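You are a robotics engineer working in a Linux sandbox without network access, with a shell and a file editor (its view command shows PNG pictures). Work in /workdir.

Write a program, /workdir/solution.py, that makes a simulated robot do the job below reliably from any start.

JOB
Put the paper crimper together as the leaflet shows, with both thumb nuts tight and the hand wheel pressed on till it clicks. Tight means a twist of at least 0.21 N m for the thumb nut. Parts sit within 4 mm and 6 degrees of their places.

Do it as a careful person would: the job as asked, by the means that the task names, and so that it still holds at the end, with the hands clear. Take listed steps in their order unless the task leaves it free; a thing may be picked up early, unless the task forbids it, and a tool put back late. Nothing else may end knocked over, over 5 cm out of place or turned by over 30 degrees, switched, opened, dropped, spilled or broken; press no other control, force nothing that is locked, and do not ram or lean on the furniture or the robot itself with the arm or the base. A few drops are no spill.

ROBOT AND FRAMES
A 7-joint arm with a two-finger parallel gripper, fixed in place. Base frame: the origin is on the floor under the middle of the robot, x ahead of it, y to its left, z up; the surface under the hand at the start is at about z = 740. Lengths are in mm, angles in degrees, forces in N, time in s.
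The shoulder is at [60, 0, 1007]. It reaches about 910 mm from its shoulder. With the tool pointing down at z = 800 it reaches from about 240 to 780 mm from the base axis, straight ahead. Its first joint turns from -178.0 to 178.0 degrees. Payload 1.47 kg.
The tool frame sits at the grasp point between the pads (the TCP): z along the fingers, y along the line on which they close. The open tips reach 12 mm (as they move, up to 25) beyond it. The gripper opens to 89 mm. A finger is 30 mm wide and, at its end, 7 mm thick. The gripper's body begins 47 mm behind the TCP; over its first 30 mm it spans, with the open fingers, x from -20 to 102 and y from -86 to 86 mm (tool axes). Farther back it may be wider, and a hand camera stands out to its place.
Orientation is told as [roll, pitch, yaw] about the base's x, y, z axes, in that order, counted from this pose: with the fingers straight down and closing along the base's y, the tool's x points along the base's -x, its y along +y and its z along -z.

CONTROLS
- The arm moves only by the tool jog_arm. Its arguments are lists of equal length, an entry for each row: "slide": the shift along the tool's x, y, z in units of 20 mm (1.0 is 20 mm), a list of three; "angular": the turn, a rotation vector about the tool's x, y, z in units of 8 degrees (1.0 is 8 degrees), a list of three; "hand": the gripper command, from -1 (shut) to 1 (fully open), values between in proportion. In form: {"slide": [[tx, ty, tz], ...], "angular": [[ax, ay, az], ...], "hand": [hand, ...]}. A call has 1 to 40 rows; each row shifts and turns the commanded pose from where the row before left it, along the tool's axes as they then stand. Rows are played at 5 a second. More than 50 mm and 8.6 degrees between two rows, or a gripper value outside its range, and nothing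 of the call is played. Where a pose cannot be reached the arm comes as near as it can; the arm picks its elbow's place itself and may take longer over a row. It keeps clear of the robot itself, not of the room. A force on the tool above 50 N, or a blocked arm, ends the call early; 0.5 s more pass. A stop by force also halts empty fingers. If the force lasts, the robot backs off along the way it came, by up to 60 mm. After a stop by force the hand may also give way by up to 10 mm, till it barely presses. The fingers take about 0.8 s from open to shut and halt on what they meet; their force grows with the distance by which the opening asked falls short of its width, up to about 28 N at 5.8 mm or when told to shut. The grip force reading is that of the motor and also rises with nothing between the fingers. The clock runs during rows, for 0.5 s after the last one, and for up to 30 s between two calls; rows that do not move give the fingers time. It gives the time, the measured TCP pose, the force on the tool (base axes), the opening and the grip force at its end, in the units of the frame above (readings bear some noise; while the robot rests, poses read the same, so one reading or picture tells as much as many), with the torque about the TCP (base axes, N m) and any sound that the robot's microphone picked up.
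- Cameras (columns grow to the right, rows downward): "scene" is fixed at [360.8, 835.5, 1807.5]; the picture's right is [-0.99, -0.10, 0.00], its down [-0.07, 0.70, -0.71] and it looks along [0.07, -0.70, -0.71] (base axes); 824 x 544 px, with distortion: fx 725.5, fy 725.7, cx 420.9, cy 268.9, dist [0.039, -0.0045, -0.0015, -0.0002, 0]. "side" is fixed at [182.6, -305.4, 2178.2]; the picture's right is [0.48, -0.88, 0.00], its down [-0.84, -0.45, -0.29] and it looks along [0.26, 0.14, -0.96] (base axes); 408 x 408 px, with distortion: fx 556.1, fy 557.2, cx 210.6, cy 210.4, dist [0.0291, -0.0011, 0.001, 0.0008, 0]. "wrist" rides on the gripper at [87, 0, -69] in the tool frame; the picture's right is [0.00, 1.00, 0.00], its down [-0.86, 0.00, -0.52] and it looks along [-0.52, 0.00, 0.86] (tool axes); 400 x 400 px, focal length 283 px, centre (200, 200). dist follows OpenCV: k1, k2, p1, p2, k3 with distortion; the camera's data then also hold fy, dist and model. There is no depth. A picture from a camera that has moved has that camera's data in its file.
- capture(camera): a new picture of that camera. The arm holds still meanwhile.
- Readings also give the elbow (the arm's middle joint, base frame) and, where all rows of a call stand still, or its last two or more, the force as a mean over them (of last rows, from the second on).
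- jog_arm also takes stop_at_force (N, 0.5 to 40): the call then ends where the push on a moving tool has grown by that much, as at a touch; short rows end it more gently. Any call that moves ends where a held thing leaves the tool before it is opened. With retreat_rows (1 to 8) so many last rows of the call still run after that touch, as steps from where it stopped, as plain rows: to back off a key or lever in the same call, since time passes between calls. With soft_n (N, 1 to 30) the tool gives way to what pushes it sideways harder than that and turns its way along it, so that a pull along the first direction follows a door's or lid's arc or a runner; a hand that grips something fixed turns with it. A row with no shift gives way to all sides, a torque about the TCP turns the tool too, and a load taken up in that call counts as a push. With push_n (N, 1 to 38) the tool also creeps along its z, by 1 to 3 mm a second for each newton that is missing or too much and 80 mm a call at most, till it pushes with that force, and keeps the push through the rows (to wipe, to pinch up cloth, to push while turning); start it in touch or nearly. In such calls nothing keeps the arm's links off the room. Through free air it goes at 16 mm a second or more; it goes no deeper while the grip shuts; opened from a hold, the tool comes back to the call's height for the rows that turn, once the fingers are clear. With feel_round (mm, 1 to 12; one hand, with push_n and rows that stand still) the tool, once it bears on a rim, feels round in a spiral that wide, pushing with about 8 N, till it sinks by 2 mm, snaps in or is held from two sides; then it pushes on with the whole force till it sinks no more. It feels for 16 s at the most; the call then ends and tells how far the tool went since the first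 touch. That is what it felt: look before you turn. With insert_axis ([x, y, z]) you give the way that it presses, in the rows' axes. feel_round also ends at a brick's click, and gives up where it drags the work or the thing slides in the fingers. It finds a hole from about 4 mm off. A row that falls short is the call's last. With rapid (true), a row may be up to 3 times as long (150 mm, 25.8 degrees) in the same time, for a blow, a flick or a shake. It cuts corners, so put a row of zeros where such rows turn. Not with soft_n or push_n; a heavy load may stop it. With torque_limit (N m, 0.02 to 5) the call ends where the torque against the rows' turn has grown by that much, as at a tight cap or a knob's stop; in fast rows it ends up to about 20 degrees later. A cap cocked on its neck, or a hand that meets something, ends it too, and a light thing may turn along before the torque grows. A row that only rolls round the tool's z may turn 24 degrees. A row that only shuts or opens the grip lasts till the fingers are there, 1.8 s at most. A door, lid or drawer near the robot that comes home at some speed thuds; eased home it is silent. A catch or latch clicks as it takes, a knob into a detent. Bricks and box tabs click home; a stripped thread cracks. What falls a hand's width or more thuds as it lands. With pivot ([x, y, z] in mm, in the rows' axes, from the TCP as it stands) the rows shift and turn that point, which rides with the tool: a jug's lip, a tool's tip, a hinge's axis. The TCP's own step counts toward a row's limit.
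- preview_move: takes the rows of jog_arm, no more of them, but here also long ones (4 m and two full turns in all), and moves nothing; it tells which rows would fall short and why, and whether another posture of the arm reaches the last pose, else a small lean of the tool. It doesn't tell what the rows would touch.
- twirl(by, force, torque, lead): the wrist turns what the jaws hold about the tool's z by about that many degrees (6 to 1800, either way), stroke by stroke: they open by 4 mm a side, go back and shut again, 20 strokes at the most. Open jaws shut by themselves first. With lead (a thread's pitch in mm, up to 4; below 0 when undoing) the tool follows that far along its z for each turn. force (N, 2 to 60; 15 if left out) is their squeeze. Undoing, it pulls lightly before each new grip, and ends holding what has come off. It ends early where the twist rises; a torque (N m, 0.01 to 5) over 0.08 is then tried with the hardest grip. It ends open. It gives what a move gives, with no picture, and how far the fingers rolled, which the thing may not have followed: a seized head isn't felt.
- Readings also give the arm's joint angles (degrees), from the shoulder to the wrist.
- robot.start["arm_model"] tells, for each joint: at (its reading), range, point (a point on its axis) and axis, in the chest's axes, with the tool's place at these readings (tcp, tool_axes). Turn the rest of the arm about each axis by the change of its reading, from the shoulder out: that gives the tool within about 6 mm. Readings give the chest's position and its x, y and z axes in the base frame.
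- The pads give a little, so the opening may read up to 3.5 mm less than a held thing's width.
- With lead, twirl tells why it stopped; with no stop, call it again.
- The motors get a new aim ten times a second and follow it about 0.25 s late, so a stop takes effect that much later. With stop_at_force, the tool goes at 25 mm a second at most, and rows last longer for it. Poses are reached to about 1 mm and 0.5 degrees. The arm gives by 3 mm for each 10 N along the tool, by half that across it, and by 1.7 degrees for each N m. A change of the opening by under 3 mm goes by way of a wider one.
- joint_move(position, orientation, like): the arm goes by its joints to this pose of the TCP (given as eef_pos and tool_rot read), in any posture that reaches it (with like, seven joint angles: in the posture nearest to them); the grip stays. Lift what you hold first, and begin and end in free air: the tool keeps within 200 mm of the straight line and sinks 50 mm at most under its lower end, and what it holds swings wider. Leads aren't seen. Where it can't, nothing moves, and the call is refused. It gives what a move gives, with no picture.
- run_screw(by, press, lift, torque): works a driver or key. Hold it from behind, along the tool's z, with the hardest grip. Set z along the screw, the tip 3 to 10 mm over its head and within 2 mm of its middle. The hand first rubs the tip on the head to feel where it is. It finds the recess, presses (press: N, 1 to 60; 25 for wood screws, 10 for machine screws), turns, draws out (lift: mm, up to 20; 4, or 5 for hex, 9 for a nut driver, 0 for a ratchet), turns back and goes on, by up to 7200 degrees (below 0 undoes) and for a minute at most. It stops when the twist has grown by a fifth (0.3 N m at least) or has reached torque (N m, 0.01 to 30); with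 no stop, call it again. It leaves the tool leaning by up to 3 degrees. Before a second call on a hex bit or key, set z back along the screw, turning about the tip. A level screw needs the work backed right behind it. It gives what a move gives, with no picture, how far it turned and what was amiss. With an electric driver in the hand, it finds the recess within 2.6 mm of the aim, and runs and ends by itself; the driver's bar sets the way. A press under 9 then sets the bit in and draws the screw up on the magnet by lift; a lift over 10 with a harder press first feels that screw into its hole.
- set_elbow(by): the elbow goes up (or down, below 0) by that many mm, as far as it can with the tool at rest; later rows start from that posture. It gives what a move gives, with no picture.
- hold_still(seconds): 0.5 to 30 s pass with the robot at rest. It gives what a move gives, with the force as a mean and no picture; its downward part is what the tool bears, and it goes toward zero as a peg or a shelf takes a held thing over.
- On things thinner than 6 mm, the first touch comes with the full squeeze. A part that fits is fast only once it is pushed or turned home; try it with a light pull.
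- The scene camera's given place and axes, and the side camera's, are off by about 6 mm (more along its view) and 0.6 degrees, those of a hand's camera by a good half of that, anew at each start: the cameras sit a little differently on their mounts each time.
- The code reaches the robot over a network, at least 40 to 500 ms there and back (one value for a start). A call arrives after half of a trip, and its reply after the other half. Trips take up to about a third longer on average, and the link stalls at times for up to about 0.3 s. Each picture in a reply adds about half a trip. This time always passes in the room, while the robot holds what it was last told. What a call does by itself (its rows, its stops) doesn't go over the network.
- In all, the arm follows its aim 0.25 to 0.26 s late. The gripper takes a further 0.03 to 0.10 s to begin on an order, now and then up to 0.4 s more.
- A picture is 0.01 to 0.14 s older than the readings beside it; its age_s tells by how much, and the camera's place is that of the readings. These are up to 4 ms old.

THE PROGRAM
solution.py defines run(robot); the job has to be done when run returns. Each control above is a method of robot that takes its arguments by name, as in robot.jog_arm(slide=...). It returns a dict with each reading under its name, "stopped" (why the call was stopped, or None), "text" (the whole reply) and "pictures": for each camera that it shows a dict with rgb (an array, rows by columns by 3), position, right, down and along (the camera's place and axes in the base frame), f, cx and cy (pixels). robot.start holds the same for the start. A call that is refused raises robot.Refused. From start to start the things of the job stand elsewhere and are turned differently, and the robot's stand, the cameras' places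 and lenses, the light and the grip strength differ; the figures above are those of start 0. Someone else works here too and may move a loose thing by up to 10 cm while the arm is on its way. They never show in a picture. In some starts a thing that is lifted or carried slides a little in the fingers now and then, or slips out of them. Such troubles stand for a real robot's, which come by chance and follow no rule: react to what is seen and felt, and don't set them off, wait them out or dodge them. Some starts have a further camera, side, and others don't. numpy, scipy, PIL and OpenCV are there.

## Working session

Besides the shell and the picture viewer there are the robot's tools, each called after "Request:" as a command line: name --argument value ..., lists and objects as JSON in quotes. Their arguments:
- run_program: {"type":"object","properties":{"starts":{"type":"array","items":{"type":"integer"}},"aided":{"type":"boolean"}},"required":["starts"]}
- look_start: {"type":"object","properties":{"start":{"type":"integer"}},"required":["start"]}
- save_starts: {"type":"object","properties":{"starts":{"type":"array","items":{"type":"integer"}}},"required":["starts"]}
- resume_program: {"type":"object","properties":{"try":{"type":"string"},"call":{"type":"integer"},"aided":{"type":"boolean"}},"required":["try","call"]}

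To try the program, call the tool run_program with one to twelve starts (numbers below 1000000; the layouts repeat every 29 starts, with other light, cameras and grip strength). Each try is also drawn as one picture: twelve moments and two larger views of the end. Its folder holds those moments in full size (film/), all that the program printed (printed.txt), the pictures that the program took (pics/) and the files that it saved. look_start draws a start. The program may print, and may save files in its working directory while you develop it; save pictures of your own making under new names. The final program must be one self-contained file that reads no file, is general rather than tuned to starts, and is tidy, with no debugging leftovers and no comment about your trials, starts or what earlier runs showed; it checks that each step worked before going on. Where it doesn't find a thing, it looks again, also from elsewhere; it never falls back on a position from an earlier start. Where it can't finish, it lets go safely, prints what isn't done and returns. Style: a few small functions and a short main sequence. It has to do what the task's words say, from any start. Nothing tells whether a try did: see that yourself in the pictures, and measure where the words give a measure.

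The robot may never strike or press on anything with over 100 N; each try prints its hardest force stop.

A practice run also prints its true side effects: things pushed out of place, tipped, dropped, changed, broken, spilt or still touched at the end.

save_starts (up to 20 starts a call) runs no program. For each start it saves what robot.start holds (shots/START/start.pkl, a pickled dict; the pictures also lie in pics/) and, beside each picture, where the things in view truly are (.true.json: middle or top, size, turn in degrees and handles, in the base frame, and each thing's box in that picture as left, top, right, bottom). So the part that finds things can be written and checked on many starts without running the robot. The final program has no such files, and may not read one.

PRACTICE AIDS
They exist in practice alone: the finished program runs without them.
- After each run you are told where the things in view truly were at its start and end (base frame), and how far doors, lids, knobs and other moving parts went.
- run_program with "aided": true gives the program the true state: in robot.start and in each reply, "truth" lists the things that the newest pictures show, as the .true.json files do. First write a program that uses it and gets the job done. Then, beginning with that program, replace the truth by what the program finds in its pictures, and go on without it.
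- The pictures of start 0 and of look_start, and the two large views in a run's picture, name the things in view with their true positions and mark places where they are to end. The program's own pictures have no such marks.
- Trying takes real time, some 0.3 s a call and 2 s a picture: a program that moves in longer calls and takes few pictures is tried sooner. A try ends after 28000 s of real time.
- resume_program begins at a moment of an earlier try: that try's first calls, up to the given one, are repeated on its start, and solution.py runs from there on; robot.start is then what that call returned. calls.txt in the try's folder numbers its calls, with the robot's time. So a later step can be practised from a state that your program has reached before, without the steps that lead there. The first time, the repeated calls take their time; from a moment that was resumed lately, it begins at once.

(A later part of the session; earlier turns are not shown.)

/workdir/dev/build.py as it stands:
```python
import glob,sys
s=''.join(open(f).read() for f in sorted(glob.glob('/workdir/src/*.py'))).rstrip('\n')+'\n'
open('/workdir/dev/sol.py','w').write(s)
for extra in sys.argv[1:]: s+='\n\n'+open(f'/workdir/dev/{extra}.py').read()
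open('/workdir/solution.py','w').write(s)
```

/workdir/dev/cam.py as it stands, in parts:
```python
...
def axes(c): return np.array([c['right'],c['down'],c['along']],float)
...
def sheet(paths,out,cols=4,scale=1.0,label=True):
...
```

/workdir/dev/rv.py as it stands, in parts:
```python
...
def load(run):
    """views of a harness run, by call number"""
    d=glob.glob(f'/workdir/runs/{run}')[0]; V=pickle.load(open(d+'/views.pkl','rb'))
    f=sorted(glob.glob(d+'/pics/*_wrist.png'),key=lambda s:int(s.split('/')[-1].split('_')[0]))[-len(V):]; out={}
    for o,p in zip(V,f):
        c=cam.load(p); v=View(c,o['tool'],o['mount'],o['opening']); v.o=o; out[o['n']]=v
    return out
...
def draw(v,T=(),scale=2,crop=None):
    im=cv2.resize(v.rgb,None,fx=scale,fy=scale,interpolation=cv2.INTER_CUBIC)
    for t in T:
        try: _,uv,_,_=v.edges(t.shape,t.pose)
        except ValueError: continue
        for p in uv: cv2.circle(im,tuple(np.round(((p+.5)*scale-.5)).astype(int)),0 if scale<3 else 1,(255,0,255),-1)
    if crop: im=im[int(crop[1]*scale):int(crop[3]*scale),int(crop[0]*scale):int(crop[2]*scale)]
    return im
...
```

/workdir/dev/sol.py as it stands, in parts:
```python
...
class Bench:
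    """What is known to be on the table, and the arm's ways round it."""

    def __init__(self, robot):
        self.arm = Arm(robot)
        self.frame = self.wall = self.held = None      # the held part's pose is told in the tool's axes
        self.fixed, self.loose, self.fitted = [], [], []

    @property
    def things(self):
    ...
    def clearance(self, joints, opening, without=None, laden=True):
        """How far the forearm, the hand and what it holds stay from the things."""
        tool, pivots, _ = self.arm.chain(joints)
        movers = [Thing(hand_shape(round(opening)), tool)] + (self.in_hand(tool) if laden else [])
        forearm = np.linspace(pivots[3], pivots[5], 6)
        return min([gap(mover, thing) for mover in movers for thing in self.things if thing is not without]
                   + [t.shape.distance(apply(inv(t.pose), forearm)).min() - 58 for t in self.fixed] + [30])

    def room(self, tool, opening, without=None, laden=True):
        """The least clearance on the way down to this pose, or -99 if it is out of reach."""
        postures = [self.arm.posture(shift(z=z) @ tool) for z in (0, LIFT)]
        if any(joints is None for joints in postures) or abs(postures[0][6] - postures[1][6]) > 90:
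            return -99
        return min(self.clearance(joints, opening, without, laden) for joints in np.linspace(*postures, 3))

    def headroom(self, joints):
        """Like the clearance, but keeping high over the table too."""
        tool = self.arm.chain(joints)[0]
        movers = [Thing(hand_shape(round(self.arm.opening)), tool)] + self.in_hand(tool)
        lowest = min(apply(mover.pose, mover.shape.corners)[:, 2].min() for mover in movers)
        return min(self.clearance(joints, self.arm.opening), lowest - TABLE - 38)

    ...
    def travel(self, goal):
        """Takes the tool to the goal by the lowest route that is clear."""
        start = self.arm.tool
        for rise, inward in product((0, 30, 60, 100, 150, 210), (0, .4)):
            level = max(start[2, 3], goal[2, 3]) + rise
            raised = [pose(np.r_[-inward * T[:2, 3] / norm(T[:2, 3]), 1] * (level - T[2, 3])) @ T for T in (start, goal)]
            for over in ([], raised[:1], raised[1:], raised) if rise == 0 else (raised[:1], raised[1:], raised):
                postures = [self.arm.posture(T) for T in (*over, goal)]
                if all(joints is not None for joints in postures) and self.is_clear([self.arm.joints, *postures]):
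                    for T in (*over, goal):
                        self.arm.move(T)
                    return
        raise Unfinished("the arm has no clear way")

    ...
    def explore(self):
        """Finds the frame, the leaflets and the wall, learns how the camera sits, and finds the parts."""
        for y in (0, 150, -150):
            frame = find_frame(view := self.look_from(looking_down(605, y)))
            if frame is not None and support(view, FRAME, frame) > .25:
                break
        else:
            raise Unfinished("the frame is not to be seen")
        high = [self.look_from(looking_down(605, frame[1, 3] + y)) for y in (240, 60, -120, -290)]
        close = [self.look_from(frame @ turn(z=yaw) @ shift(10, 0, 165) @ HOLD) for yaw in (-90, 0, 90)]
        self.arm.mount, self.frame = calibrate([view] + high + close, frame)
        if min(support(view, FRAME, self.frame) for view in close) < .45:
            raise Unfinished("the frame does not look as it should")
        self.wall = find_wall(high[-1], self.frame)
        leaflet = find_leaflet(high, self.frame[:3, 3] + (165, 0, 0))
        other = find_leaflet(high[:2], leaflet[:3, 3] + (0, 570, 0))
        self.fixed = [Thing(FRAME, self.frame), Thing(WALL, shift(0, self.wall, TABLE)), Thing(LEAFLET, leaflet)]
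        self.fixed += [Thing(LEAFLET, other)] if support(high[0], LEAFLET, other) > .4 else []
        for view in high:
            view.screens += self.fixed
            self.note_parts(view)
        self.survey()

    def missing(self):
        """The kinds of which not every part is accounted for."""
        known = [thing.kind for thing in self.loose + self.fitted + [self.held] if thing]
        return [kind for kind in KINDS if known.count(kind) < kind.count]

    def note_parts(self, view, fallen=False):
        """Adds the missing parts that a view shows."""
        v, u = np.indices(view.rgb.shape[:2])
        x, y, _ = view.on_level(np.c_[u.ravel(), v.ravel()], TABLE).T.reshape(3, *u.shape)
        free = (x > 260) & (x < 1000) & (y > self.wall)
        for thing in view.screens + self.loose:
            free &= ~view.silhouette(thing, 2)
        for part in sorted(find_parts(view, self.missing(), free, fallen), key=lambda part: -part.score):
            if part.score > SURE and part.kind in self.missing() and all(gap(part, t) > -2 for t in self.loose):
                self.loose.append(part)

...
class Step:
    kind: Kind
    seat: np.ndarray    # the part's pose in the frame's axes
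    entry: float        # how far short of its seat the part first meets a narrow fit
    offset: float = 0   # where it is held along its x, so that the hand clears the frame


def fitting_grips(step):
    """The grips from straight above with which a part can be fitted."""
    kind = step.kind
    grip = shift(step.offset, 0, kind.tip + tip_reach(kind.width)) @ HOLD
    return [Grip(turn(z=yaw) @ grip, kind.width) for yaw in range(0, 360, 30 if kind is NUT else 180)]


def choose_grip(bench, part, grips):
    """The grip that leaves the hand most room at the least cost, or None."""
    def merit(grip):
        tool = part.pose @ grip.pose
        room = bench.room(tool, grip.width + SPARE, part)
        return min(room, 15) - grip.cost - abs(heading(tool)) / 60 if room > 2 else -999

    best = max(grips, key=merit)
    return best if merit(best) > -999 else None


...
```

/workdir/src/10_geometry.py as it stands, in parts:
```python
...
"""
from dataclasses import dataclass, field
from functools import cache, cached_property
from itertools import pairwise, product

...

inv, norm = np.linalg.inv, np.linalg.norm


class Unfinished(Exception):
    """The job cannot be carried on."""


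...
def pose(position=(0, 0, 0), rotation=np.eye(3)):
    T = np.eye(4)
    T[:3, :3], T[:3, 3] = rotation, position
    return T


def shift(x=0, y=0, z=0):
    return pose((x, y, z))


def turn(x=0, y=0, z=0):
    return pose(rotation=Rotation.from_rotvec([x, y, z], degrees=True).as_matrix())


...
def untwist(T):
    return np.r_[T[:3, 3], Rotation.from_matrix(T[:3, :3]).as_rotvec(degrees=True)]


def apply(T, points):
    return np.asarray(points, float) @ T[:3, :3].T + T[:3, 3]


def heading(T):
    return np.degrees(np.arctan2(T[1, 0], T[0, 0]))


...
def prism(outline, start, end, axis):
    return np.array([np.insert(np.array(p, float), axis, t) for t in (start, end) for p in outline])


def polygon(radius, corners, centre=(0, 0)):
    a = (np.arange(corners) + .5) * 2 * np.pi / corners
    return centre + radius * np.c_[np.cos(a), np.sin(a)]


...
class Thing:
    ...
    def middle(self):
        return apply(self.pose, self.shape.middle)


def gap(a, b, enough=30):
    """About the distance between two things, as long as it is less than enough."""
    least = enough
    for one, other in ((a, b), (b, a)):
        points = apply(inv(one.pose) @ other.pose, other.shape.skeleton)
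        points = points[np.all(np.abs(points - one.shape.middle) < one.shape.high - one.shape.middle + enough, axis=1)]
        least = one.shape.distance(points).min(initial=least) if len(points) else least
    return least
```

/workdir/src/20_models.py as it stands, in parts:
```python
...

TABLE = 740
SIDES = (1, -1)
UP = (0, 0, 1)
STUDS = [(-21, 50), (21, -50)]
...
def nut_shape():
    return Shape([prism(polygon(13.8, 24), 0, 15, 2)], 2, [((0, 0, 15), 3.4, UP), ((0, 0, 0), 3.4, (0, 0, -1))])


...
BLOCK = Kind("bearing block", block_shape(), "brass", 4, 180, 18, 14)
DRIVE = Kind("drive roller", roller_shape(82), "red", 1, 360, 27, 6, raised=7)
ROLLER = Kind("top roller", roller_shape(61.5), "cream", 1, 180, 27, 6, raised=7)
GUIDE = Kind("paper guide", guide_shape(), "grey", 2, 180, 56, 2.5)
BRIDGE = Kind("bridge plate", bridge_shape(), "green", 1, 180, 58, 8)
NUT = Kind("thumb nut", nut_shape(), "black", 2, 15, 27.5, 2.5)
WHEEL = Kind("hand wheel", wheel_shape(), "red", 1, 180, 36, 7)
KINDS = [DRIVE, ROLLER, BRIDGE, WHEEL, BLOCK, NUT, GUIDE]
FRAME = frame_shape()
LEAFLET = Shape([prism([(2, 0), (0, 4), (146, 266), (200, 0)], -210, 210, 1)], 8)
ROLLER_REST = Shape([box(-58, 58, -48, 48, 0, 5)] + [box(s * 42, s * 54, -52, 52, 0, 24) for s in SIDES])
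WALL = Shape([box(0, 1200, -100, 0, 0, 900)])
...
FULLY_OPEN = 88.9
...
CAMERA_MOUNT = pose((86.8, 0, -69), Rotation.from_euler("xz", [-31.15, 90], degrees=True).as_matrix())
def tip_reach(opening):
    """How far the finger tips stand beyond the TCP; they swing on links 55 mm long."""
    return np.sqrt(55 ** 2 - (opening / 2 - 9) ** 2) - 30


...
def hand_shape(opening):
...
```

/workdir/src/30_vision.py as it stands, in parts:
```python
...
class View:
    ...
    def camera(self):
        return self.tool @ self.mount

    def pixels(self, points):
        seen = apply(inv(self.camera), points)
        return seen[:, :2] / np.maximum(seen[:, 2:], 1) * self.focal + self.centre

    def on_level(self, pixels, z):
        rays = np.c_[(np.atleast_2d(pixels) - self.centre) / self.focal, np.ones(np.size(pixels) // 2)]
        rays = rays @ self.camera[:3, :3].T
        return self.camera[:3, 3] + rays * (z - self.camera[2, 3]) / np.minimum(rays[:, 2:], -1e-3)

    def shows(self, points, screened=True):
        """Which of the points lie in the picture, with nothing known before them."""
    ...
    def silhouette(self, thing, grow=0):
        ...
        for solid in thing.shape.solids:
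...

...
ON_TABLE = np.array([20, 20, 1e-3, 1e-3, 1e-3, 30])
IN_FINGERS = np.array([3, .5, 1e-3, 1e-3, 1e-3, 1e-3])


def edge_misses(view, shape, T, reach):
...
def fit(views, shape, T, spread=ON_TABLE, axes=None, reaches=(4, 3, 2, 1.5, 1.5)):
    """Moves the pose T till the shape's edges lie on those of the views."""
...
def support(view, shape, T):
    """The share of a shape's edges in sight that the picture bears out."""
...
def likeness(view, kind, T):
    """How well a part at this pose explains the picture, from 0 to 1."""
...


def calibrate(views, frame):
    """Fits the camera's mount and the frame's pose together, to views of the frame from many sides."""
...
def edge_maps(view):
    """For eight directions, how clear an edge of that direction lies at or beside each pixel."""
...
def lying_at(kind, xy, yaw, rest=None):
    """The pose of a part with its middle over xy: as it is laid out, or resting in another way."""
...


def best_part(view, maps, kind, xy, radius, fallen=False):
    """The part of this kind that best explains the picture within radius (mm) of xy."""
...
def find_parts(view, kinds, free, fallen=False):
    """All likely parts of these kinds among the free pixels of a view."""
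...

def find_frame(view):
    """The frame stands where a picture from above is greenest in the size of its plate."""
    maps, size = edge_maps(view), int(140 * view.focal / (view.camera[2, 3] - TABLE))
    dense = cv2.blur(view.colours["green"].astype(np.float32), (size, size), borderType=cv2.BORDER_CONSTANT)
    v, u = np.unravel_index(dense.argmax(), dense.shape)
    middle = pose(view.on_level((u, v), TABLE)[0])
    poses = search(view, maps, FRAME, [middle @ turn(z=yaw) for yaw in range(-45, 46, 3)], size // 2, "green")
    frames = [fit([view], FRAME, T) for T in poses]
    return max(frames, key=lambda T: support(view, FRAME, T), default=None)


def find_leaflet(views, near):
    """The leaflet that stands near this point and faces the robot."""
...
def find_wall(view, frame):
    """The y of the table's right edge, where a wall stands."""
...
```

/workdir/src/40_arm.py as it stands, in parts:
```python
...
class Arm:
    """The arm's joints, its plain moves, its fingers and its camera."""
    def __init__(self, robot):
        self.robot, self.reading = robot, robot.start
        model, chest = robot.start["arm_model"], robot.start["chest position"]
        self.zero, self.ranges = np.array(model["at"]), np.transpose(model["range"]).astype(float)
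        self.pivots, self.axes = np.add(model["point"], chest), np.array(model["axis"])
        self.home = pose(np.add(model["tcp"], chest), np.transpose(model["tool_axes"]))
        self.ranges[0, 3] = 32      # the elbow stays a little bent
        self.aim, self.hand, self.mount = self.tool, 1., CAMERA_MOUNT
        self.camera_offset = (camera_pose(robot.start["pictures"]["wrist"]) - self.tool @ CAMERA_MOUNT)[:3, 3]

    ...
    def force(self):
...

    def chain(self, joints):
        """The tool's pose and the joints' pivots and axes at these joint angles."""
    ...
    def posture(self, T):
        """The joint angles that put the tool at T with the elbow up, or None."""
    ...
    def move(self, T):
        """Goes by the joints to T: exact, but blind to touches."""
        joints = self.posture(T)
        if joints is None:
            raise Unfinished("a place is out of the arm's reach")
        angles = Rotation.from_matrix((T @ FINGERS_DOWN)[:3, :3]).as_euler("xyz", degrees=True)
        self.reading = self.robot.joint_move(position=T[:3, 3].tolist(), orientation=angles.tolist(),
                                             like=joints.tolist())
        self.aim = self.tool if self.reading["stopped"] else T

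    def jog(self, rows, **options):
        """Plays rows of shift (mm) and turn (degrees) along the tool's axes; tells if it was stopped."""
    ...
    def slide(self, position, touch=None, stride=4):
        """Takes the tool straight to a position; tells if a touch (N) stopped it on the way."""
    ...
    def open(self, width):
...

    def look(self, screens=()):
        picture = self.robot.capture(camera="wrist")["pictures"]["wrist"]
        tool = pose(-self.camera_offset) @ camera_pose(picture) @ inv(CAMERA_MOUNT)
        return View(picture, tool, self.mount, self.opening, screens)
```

View /workdir/v/a.png

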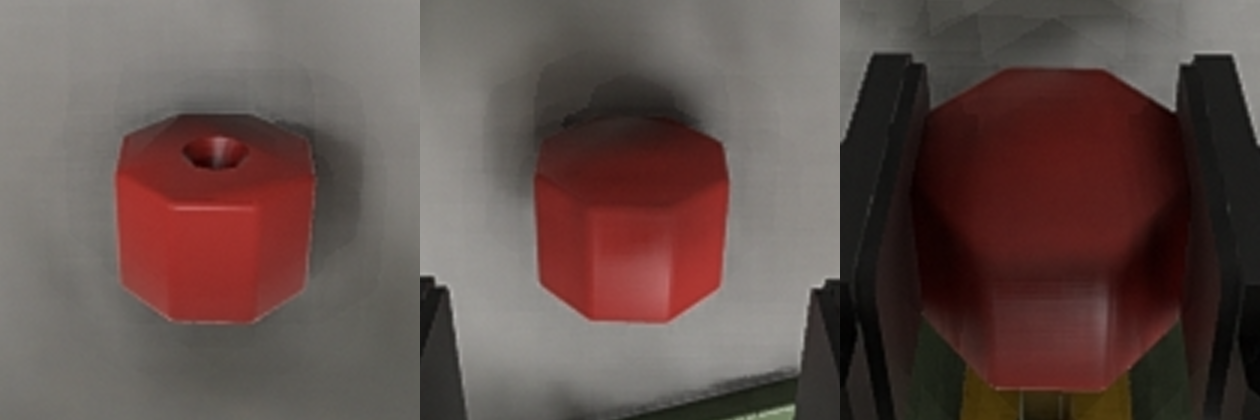

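```bash
cd /workdir && python - <<'E'
import re
def sub(f,a,b):
    s=open(f).read(); assert s.count(a)==1,(f,a,s.count(a)); open(f,'w').write(s.replace(a,b))
sub('src/10_geometry.py','''class Unfinished(Exception):
    """The job cannot be carried on."""
''','''class Setback(Exception):
    """Something went amiss that another attempt may mend."""


class Unfinished(Exception):
    """The job cannot be carried on."""
''')
sub('src/10_geometry.py','import pairwise, product','import combinations, pairwise, product')
sub('src/10_geometry.py','''        return apply(self.pose, self.shape.middle)

''','''        return apply(self.pose, self.shape.middle)

    @property
    def corners(self):
        return apply(self.pose, self.shape.corners)

    @property
    def height(self):
        """Of its lowest point over the table."""
        return self.corners[:, 2].min() - TABLE

    def distance(self, points):
        return self.shape.distance(apply(inv(self.pose), points))

''')
sub('src/20_models.py','TABLE = 740\n','')
sub('src/10_geometry.py','inv, norm = np.linalg.inv, np.linalg.norm\n','inv, norm = np.linalg.inv, np.linalg.norm\n\nTABLE = 740\n')
sub('src/20_models.py','polygon(13.8, 24)','polygon(14, 12)')
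sub('src/20_models.py','"black", 2, 15, 27.5, 2.5','"black", 2, 30, 27, 2.5')
sub('src/20_models.py','360, 27, 6, raised=7)','360, 27, 6, raised=7, rests=[turn()])')
sub('src/20_models.py','180, 27, 6, raised=7)','180, 27, 6, raised=7, rests=[turn()])')
sub('src/30_vision.py','''def find_frame(view):''','''def turn_wheel_by_hole(view, T):
    """The wheel's pose, turned about if the face in sight shows that its hole is at the other end."""
    eye = apply(inv(T), view.camera[:3, 3]) - WHEEL.shape.middle
    face = np.copysign(WHEEL.shape.high[0], eye[0])
    mouth = apply(T, prism(np.vstack([polygon(r, 16, (0, 18)) for r in (4, 5, 6)]), face, face, 0))
    if abs(eye[0]) < .4 * norm(eye) or not view.shows(mouth).all():
        return T
    u, v = view.pixels(mouth).round().astype(int).T
    holed = np.max(edge_maps(view), axis=0)[v, u].mean() > .2
    return T if holed == (face < 0) else T @ turn(z=180)


def find_frame(view):''')
sub('src/40_arm.py','''        self.ranges[0, 3] = 32      # the elbow stays a little bent
''','''        self.ranges[0, [3, 5]] = 32, 10     # the elbow and the wrist stay a little bent
''')
sub('src/40_arm.py','''            raise Unfinished("a place is out of the arm's reach")''','''            raise Setback("a place is out of the arm's reach")''')
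sub('src/40_arm.py','''        self.aim = self.tool if self.reading["stopped"] else T
''','''        self.aim = T
        if self.reading["stopped"]:
            self.aim = self.tool
            raise Setback(self.reading["stopped"])
''')
sub('src/40_arm.py','''    def look(self, screens=()):''','''    def twirl(self, torque, lead):
        """Screws on what the fingers hold, for a minute at most; tells if the torque was reached."""
        self.reading = self.robot.twirl(by=1080, force=15, torque=torque, lead=lead)
        self.aim, self.hand = self.tool, 2 * self.opening / FULLY_OPEN - 1
        return "torque asked for" in self.reading["text"]

    def look(self, screens=()):''')
E
cat > src/50_bench.py <<'E'
# ---------------------------------------------------------------- the bench

HOLD = turn(x=180)      # fingers down, the camera toward +x
LIFT = 55               # the hand comes and goes this far over a part, clear of whatever else lies about
SPARE = 14              # the fingers open this much wider than a part
SURE = .6               # likeness from which a part counts as seen


def looking_down(x, y, height=430):
    return shift(x, y, TABLE + height) @ HOLD @ turn(z=90) @ inv(CAMERA_MOUNT)


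def roller_rest(parts):
    """Where the rest stands under the rollers; beside a single roller it may be on either side."""
    places = [part.pose @ shift(0, s * 32, -part.height) for part in parts if part.height > 4 for s in SIDES]
    shared = [a for a, b in combinations(places, 2) if norm((a - b)[:3, 3]) < 12]
    return [Thing(ROLLER_REST, T) for T in shared or places]


class Bench:
    """What is known to be on the table, and the arm's ways round it."""

    def __init__(self, robot):
        self.arm, self.surveys = Arm(robot), 0
        self.frame = self.wall = self.held = None      # the held part's pose is told in the tool's axes
        self.fixed, self.rest, self.loose, self.fitted = [], [], [], []

    @property
    def things(self):
        return self.fixed + self.rest + self.loose + self.fitted

    def in_hand(self, tool):
        return [Thing(self.held.shape, tool @ self.held.pose)] if self.held else []

    def movers(self, tool, opening, laden=True):
        return [Thing(hand_shape(round(opening)), tool)] + (self.in_hand(tool) if laden else [])

    def clearance(self, joints, opening, without=None, laden=True):
        """How far the forearm, the hand and what it holds stay from the things."""
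        tool, pivots, _ = self.arm.chain(joints)
        forearm = np.linspace(pivots[3], pivots[5], 6)
        return min([gap(mover, t) for mover in self.movers(tool, opening, laden) for t in self.things if t is not without]
                   + [thing.distance(forearm).min() - 58 for thing in self.fixed] + [30])

    def room(self, tool, opening, without=None, laden=False):
        """The least clearance on the way down to this pose, or -99 if it is out of reach."""
        if self.movers(tool, opening)[0].height < 1.5:
            return -99
        postures = [self.arm.posture(shift(z=z) @ tool) for z in (0, LIFT)]
        if any(joints is None for joints in postures) or np.abs(postures[0] - postures[1]).max() > 45:
            return -99
        return min(self.clearance(joints, opening, without, laden) for joints in np.linspace(*postures, 3))

    def headroom(self, joints):
        """Like the clearance, but keeping high over the table too."""
        lowest = min(mover.height for mover in self.movers(self.arm.chain(joints)[0], self.arm.opening))
        return min(self.clearance(joints, self.arm.opening), lowest - 38)

    def is_clear(self, postures):
        margin = min(12, self.headroom(postures[0]) - 2, max(self.headroom(postures[-1]) - 2, 1))
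        for a, b in pairwise(postures):
            count = int(np.abs((b - a) * [1, 1, 1, 1, .5, .6, .25]).max() / 1.5) + 3
            if any(self.headroom(joints) < margin for joints in np.linspace(a, b, count)[1:]):
                return False
        return True

    def travel(self, goal):
        """Takes the tool to the goal by the lowest route that is clear."""
        start = self.arm.tool
        for rise, inward in product((0, 30, 60, 100, 150, 210), (0, .4)):
            level = max(start[2, 3], goal[2, 3]) + rise
            raised = [pose(np.r_[-inward * T[:2, 3] / norm(T[:2, 3]), 1] * (level - T[2, 3])) @ T for T in (start, goal)]
            for over in ([], raised[:1], raised[1:], raised) if rise == 0 else (raised[:1], raised[1:], raised):
                postures = [self.arm.posture(T) for T in (*over, goal)]
                if all(joints is not None for joints in postures) and self.is_clear([self.arm.joints, *postures]):
                    for T in (*over, goal):
                        self.arm.move(T)
                    return
        raise Setback("the arm has no clear way")

    def look(self):
        return self.arm.look(self.fixed + self.fitted)

    def look_from(self, tool):
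        self.travel(tool)
        return self.look()

    def explore(self):
        """Finds the frame, the leaflets and the wall, learns how the camera sits, and finds the parts."""
        for y in (0, 150, -150):
            frame = find_frame(view := self.look_from(looking_down(605, y)))
            if frame is not None and support(view, FRAME, frame) > .25:
                break
        else:
            raise Unfinished("the frame is not to be seen")
        high = [self.look_from(looking_down(605, frame[1, 3] + y)) for y in (240, 60, -120, -290)]
        close = [self.look_from(frame @ turn(z=yaw) @ shift(10, 0, 165) @ HOLD) for yaw in (-90, 0, 90)]
        self.arm.mount, self.frame = calibrate([view] + high + close, frame)
        if min(support(view, FRAME, self.frame) for view in close) < .45:
            raise Unfinished("the frame does not look as it should")
        self.wall = find_wall(high[-1], self.frame)
        leaflet = find_leaflet(high, self.frame[:3, 3] + (165, 0, 0))
        other = find_leaflet(high[:2], leaflet[:3, 3] + (0, 570, 0))
        self.fixed = [Thing(FRAME, self.frame), Thing(WALL, shift(0, self.wall, TABLE)), Thing(LEAFLET, leaflet)]
        self.fixed += [Thing(LEAFLET, other)] if support(high[0], LEAFLET, other) > .4 else []
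        for view in high:
            view.screens += self.fixed
            self.note_parts(view)
        self.survey()
        self.rest = roller_rest(self.loose)

    def missing(self):
        """The kinds of which not every part is accounted for."""
        known = [thing.kind for thing in self.loose + self.fitted + [self.held] if thing]
        return [kind for kind in KINDS if known.count(kind) < kind.count]

    def note_parts(self, view):
        """Adds the missing parts that a view shows."""
        v, u = np.indices(view.rgb.shape[:2])
        x, y, _ = view.on_level(np.c_[u.ravel(), v.ravel()], TABLE).T.reshape(3, *u.shape)
        free = (x > 260) & (x < 1000) & (y > self.wall)
        for thing in view.screens + self.loose:
            free &= ~view.silhouette(thing, 2)
        for part in sorted(find_parts(view, self.missing(), free, self.surveys > 0), key=lambda part: -part.score):
            if part.score > SURE and part.kind in self.missing() and all(gap(part, t) > -2 for t in self.loose):
                self.loose.append(part)

    def survey(self, near=None):
        """Looks over the table from one place after another, each time from others, till no part is missing."""
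        places = np.array(list(product((720, 490), self.frame[1, 3] + np.array([-270, -50, 170]))))
        if near is not None:
            self.loose = [part for part in self.loose if norm(part.middle[:2] - near[:2]) > 110]
            places = np.vstack([near[:2], places[np.argsort(norm(places - near[:2], axis=1))]])
        aside = 30 * np.sin(np.array([2, 3.7]) * self.surveys)
        for x, y in np.clip(places + aside, (420, self.wall + 130), (740, 450)):
            if self.missing():
                if self.arm.hand < 1:
                    self.arm.open(FULLY_OPEN)
                self.note_parts(self.look_from(looking_down(x, y, 360)))
        self.surveys += 1

    def recheck(self, part):
        """Looks at a part from close by and corrects its pose; tells if it is there."""
        view = self.look()
        seen = best_part(view, edge_maps(view), part.kind, part.middle[:2], 10, fallen=True)
        if not seen or seen.score < SURE - .1:
            return False
        twins = [seen.pose @ turn(z=yaw) for yaw in range(0, 360, part.kind.symmetry)]
        part.pose = min(twins, key=lambda T: norm(untwist(inv(part.pose) @ T)[3:]))
        if part.kind is WHEEL:
            part.pose = turn_wheel_by_hole(view, part.pose)
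        return True

    def seen_in_hand(self):
        """The held part as a picture shows it, in the tool's axes."""
        view, part = self.arm.look(), self.held
        T = fit([view], part.shape, view.tool @ part.pose, IN_FINGERS, view.tool)
        return Thing(part.shape, inv(view.tool) @ T, part.kind, likeness(view, part.kind, T))

    def check_hold(self):
        """Makes sure that the part sits in the fingers as it did when it was gripped."""
        seen = self.seen_in_hand()
        if seen.score < .35 or norm(seen.middle - self.held.middle) > 1:
            raise Setback(f"the {seen.kind.name} has slid in the fingers")

    def free_spots(self, part):
        """Places on the table in easy reach with room round them for the part, the nearest first."""
        spots = np.array(list(product(range(380, 700, 25), np.arange(self.wall + 110, self.frame[1, 3] + 200, 25))))
        space = np.min([thing.distance(np.insert(spots, 2, TABLE + 8, axis=1)) for thing in self.things], axis=0)
        reach = norm(spots - self.arm.pivots[0, :2], axis=1)
        spots = spots[(space > norm(part.shape.high[:2]) + 25) & (reach > 340) & (reach < 680)]
        return spots[np.argsort(norm(spots - self.arm.tool[:2, 3], axis=1))]


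E
cat > src/60_work.py <<'E'
# ---------------------------------------------------------------- taking parts up and setting them down

@dataclass
class Grip:
    pose: np.ndarray    # of the tool, in the part's axes
    width: float
    cost: float = 0


def fitting_grips(step):
    """The grips from straight above with which a part can be fitted."""
    kind = step.kind
    grip = shift(step.offset, 0, kind.tip + tip_reach(kind.width)) @ HOLD
    return [Grip(turn(z=yaw) @ grip, kind.width) for yaw in range(0, 360, {NUT: 30, WHEEL: 360}.get(kind, 180))]


def carrying_grips(part):
    """Grips across any two upright faces; the more they lean, the farther the arm reaches with them."""
    grips = []
    for yaw in range(0, 360, 30 if part.kind is NUT else 90):
        base = pose([*part.middle[:2], TABLE + part.height]) @ turn(z=heading(part.pose) + yaw)
        width = np.ptp(apply(inv(base), part.corners)[:, 1])
        for lean in (0, 15, 25, 35, 44, 52) if width < FULLY_OPEN - SPARE else ():
            corner = shift(15 * min(1, lean / 40), 0, -tip_reach(width))
            tool = base @ shift(z=min(part.kind.tip + .5, 5)) @ turn(y=-lean) @ HOLD @ corner
            grips.append(Grip(inv(part.pose) @ tool, width, lean / 4 + 5 * (abs(width - part.kind.width) > 3)))
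    return grips


def choose_grip(bench, part, grips):
    """The grip that leaves the hand most room at the least cost, or None."""
    def merit(grip):
        tool = part.pose @ grip.pose
        room = bench.room(tool, grip.width + SPARE, part)
        return min(room, 15) - grip.cost - abs(heading(tool)) / 60 if room > 2 else -999

    best = max(grips, key=merit)
    return best if merit(best) > -999 else None


def take(bench, part, grip):
    """Grips a part and lifts it, unless a close look shows that it lies otherwise than was thought."""
    arm, expected = bench.arm, part.corners
    arm.open(grip.width + SPARE)
    bench.travel(shift(z=LIFT) @ part.pose @ grip.pose)
    if not bench.recheck(part):
        raise Setback(f"the {part.kind.name} is no longer there")
    if np.abs(part.corners - expected).max() > 6:
        return False
    tool = part.pose @ grip.pose
    arm.move(shift(z=LIFT - 15) @ tool)
    if arm.slide(tool[:3, 3] + (0, 0, 1.5), touch=5):
        raise Setback(f"the fingers met something beside the {part.kind.name}")
    arm.move(tool)
    arm.open(0)
    error = apply(inv(tool), arm.tool[:3, 3])
    bench.held = Thing(part.shape, shift(-error[0], 0, -error[2]) @ inv(grip.pose), part.kind)
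    seen = bench.seen_in_hand()
    if abs(arm.opening - grip.width) > 4 or seen.score < .35 or norm(seen.middle - bench.held.middle) > 2.5:
        bench.held = None
        arm.open(grip.width + SPARE)
        raise Setback(f"the fingers missed the {part.kind.name}")
    bench.held = seen
    bench.loose.remove(part)
    arm.slide(tool[:3, 3] + (0, 0, LIFT), stride=14)
    return True


def find_place(bench, step):
    """A pose on the table for the held part, from which it can be taken up for fitting."""
    held = bench.held
    for xy in bench.free_spots(held)[:60]:
        poses = [lying_at(held.kind, xy, yaw, turn()) for yaw in range(0, 360, 30)]
        bearing = heading(np.c_[xy])
        for T in sorted(poses, key=lambda T: abs(heading(T @ inv(held.pose)) - bearing))[:5]:
            part = Thing(held.shape, T, held.kind)
            if bench.room(T @ inv(held.pose), bench.arm.opening + SPARE, laden=True) > 8 and (
                    held.kind is not step.kind or choose_grip(bench, part, fitting_grips(step))):
                return part
    raise Unfinished(f"there is no room to set the {held.kind.name} down")


def set_down(bench, step):
    arm, part = bench.arm, find_place(bench, step)
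    tool = part.pose @ inv(bench.held.pose)
    bench.travel(shift(z=LIFT) @ tool)
    arm.slide(tool[:3, 3] + (0, 0, 15), touch=4)
    if arm.tool[2, 3] < tool[2, 3] + 30:
        arm.slide(tool[:3, 3] - (0, 0, .5), touch=3, stride=2)
    arm.open(arm.opening + SPARE)
    bench.held = None
    bench.loose.append(part)
    arm.slide(tool[:3, 3] + (0, 0, LIFT), stride=10)


def fetch(bench, step):
    """Ends with the step's part in a grip for fitting; first brings it near, or clears its way, if need be."""
    for _ in range(8):
        parts = sorted((part for part in bench.loose if part.kind is step.kind), key=lambda part: norm(part.middle))
        if not parts:
            raise Setback(f"no {step.kind.name} is to be seen")
        for part in parts:
            if grip := choose_grip(bench, part, fitting_grips(step)):
                if take(bench, part, grip):
                    return
                break
        else:
            beside = sorted(bench.loose, key=lambda other: norm(other.middle - parts[0].middle))[1:3]
            part, grip = next(((part, grip) for part in parts + beside
                               if (grip := choose_grip(bench, part, carrying_grips(part)))), (None, None))
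            if not part:
                raise Setback(f"the hand cannot get at the {step.kind.name}")
            if take(bench, part, grip):
                set_down(bench, step)
    raise Setback(f"the {step.kind.name} could not be gripped")


# ---------------------------------------------------------------- fitting parts

TIGHT = .32         # N m that the nuts are twisted with
PITCH = .8


def lower(bench, step):
    """Brings the held part over its seat and lowers it in, feeling for the way if it catches."""
    arm = bench.arm
    seats = [bench.frame @ step.seat @ turn(z=yaw) for yaw in range(0, 360, step.kind.symmetry)]
    goal = min((seat @ inv(bench.held.pose) for seat in seats), key=lambda T: abs(heading(T)))
    bench.travel(shift(z=128 - step.seat[2, 3]) @ goal)
    bench.check_hold()
    arm.move(shift(z=step.entry + 8) @ goal)
    arm.move(shift(z=step.entry + 2) @ goal)
    bench.check_hold()
    arm.move(shift(z=max(step.entry - 3, step.short)) @ goal)
    if arm.force[2] < 4:
        arm.slide(goal[:3, 3] + (0, 0, step.short - 1.5), touch=6)
    if arm.tool[2, 3] > goal[2, 3] + step.short + 3:
        arm.slide(arm.tool[:3, 3] + (0, 0, 3))
        arm.jog(np.zeros((3, 6)), push_n=8, feel_round=4)
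    if arm.tool[2, 3] > goal[2, 3] + step.short + 3:
        raise Setback(f"the {step.kind.name} does not go in")
    return goal


def let_go(bench, step):
    arm = bench.arm
    arm.open(step.kind.width + 9)
    bench.held = None
    arm.slide([*arm.tool[:2, 3], TABLE + 150], stride=10)


def put_in(bench, step):
    lower(bench, step)
    let_go(bench, step)


def screw_on(bench, step):
    arm, goal = bench.arm, lower(bench, step)
    bench.held = None
    tight = any(arm.twirl(TIGHT, PITCH * (arm.tool[2, 3] > goal[2, 3] - 1)) for _ in range(5))
    let_go(bench, step)
    if not tight:
        raise Unfinished("a thumb nut does not get tight")


def press_on(bench, step):
    """Pushes the wheel along the shaft till it clicks, and draws the roller back to the middle."""
    arm, seat = bench.arm, bench.frame @ step.seat

    def move_to(out):
        arm.move(seat @ shift(x=out) @ inv(bench.held.pose))
        return abs(arm.force @ seat[:3, 0])

    bench.travel(seat @ shift(step.entry + 20, 0, 25) @ inv(bench.held.pose))
    bench.check_hold()
    move_to(step.entry + 8)
    bench.check_hold()
    for out in range(step.entry + 4, -24, -2):
        push = move_to(out)
        if (clicked := "snap" in arm.reading["text"]) or push > 20:
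            break
    if not clicked:
        move_to(step.entry + 8)
        raise Setback("the hand wheel does not click")
    move_to(0)
    let_go(bench, step)


def is_fitted(bench, step):
    """Looks at a seat from its own side; tells if the part is in it."""
    x, y, _ = step.seat[:3, 3]
    side = turn(z=90 * np.sign(y))
    view = bench.look_from(bench.frame @ side @ shift(abs(y) + 20, 0, 150) @ HOLD)
    seat, shape = bench.frame @ step.seat, step.kind.shape
    poses = [fit([view], shape, seat @ turn(z=yaw), IN_SEAT) for yaw in ((0, 10, 20) if step.kind is NUT else (0,))]
    part = max((Thing(shape, T, step.kind, likeness(view, step.kind, T)) for T in poses), key=lambda part: part.score)
    bench.last = part, seat
    return part.score > .2 and norm(part.middle - apply(seat, shape.middle)) < 4


# ---------------------------------------------------------------- the job

@dataclass
class Step:
    kind: Kind
    fit: object         # how it is done
    seat: np.ndarray    # the part's pose in the frame's axes
    entry: int          # how far short of its seat the part first meets a narrow fit
    short: float = 0    # how far short of its seat the hand stops
    offset: float = 0   # where the part is held along its x, so that the hand clears the frame


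STEPS = [*(Step(BLOCK, put_in, shift(0, s * 50, 18), 69, short=7) for s in SIDES),
         Step(DRIVE, put_in, shift(z=26.6) @ turn(z=90), 19),
         *(Step(BLOCK, put_in, shift(0, s * 50, 46), 41) for s in SIDES),
         Step(ROLLER, put_in, shift(z=54.6) @ turn(z=90), 19),
         *(Step(GUIDE, put_in, shift(s * 43, 0, 44), 9, offset=s * 5) for s in SIDES),
         Step(BRIDGE, put_in, shift(z=75) @ turn(z=90), 20),
         *(Step(NUT, screw_on, shift(*stud, 95), 12, short=6) for stud in STUDS),
         Step(WHEEL, press_on, shift(0, -81, 22.6) @ turn(z=-90), 14, offset=6)]


def free_hand(bench, step):
    """Rises from wherever the hand is, and sets down what it still holds."""
    arm = bench.arm
    if bench.held:
        arm.open(0)
        bench.held = bench.held if arm.opening > 5 else None
    arm.slide([*arm.tool[:2, 3], max(arm.tool[2, 3], TABLE + 160)], stride=10)
    if bench.held:
        set_down(bench, step)


def carry_out(bench, step):
    """Does one step; after a setback it frees the hand, looks round anew and begins the step again."""
    trouble = None
    for _ in range(10):
        try:
            if trouble:
                near = bench.arm.tool[:3, 3]
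                free_hand(bench, step)
                bench.survey(near)
            fetch(bench, step)
            step.fit(bench, step)
            if not is_fitted(bench, step):
                raise Setback(f"the {step.kind.name} is not in its place")
            bench.fitted.append(Thing(step.kind.shape, bench.frame @ step.seat, step.kind))
            return
        except Setback as setback:
            trouble = setback
    raise Unfinished(trouble)


def run(robot):
    bench, step = Bench(robot), STEPS[0]
    try:
        bench.explore()
        for step in STEPS:
            carry_out(bench, step)
        print("The paper crimper is put together.")
    except (Setback, Unfinished, robot.Refused) as trouble:
        print(f"Stopped: {trouble}. Not done:", ", ".join(step.kind.name for step in STEPS[len(bench.fitted):]))
    with suppress(Setback, Unfinished, robot.Refused):
        free_hand(bench, step)
        bench.travel(looking_down(500, 0))
E
python - <<'E'
def sub(f,a,b):
    s=open(f).read(); assert s.count(a)==1,(f,a,s.count(a)); open(f,'w').write(s.replace(a,b))
sub('/workdir/src/10_geometry.py','from dataclasses','from contextlib import suppress\nfrom dataclasses')
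sub('/workdir/src/30_vision.py','IN_FINGERS = np.array([3, .5, 1e-3, 1e-3, 1e-3, 1e-3])\n','IN_FINGERS = np.array([3, .5, 1e-3, 1e-3, 1e-3, 1e-3])\nIN_SEAT = np.array([2, 2, 2, 2, 2, 2])\n')
E
python dev/build.py && cd dev && cat > t7.py <<'E'
from rv import *
V=load('011_start3')
for n in (250,257,265):
    v=V[n]; t=[t for t in things(v) if t.kind is WHEEL][-1]; T=fit([v],t.shape,t.pose)
    eye = apply(inv(T), v.camera[:3, 3]) - WHEEL.shape.middle
    face = np.copysign(WHEEL.shape.high[0], eye[0])
    mouth = apply(T, prism(np.vstack([polygon(r, 16, (0, 18)) for r in (4, 5, 6)]), face, face, 0))
    u,w=v.pixels(mouth).round().astype(int).T
    print(n,eye[0]/norm(eye),np.max(edge_maps(v), axis=0)[w, u].mean(),heading(T),heading(turn_wheel_by_hole(v,T)))
for run,n in (('011_start3',240),('010_start3',206),('010_start3',209)):
    V=load(run); n=min(V,key=lambda k:abs(k-n)); v=V[n]; P=v.o['held'][1]
    for yaw in (0,15):
        T=fit([v],NUT.shape,v.tool@P@turn(z=yaw),IN_FINGERS,v.tool); print(n,yaw,v.opening,P[:3,3],(inv(v.tool)@T)[:3,3],likeness(v,NUT,T))
E
python t7.py
```

```text
250 -0.533445845869419 0.6824643 -110.05126170285456 -110.05126170285456
257 0.5480886460227519 0.4520975 -109.78170811402916 70.21829188597084
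265 0.7408946609693391 0.09111317 -89.40369493193106 -89.40369493193106
240 0 27.5 [ 0.11 -0.   27.5 ] [-0.34 -0.12 27.5 ] 0.6081846329679049
240 15 27.5 [ 0.11 -0.   27.5 ] [-0.38  0.03 27.5 ] 0.5571076030759089
206 0 25.9 [-0.09 -0.   27.2 ] [-1.16 -0.01 27.2 ] 0.5903642113726792
206 15 25.9 [-0.09 -0.   27.2 ] [-1.06  0.02 27.2 ] 0.5689876044450947
206 0 25.9 [-0.09 -0.   27.2 ] [-1.16 -0.01 27.2 ] 0.5903642113726792
206 15 25.9 [-0.09 -0.   27.2 ] [-1.06  0.02 27.2 ] 0.5689876044450947
```

```bash
cd /workdir/dev && cat > t7.py <<'E'
from rv import *
V=load('011_start3'); ims=[]
for n in (250,257,265):
    v=V[n]; t=[t for t in things(v) if t.kind is WHEEL][-1]; T=fit([v],t.shape,t.pose)
    eye = apply(inv(T), v.camera[:3, 3]) - WHEEL.shape.middle
    face = np.copysign(WHEEL.shape.high[0], eye[0])
    mouth = apply(T, prism(np.vstack([polygon(r, 16, (0, 18)) for r in (4, 5, 6)]), face, face, 0))
    u,w=v.pixels(mouth).round().astype(int).T
    im=draw(v,[Thing(t.shape,T)],3)
    for a,b in zip(u,w): cv2.circle(im,(int(a*3+1),int(b*3+1)),1,(0,255,0),-1)
    print(n,likeness(v,WHEEL,T),T[:3,3],t.pose[:3,3])
    uv=v.pixels([t.middle])[0].astype(int); ims.append(im[max(uv[1]-70,0)*3:(uv[1]+70)*3,max(uv[0]-70,0)*3:(uv[0]+70)*3])
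cam.sheet(ims,'../v/a.png',3,1,False)
E
python t7.py
```

```text
250 0.6679994321684783 [ 581.   -304.14  739.83] [ 580.8  -303.76  739.83]
257 0.71385751357499 [ 580.99 -304.    739.83] [ 580.8  -303.76  739.83]
265 0.7522399974047411 [ 618.01 -261.56  762.11] [ 617.82 -262.55  762.11]
```

View /workdir/v/a.png

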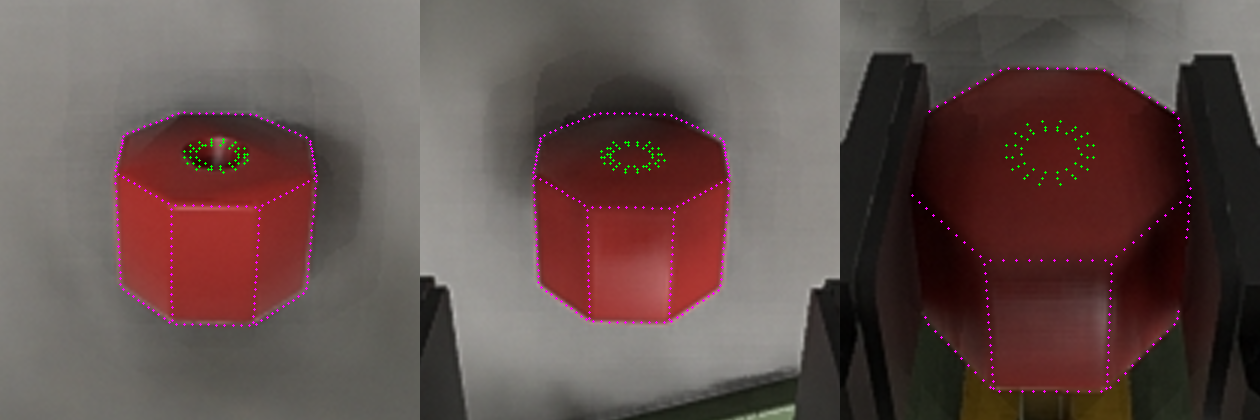

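```bash
cd /workdir/dev && cat > t7.py <<'E'
from rv import *
V=load('011_start3'); ims=[]
for n in (250,257,265):
    v=V[n]; t=[t for t in things(v) if t.kind is WHEEL][-1]; T=fit([v],t.shape,t.pose)
    eye = apply(inv(T), v.camera[:3, 3]) - WHEEL.shape.middle
    face = np.copysign(WHEEL.shape.high[0], eye[0])
    disc=np.vstack([polygon(r, 16) for r in range(1,9)])
    u,w=v.pixels(apply(T, prism(disc+(0,18), face, face, 0)[:len(disc)])).round().astype(int).T
    vals=v.image[w,u,:2]
    A=np.c_[np.ones(len(disc)),disc,disc**2,disc.prod(1)]
    res=vals-A@np.linalg.lstsq(A,vals,rcond=None)[0]
    print(n,res.std(0),vals.mean(0),norm(res.std(0))/norm(vals.mean(0)))
E
python t7.py
```

```text
250 [26.11 13.61] [84.66 81.22] 0.2509731208793274
257 [1.26 2.37] [61.83 69.01] 0.028949565349959648
265 [1.16 1.47] [67.78 90.69] 0.016514176517297294
```

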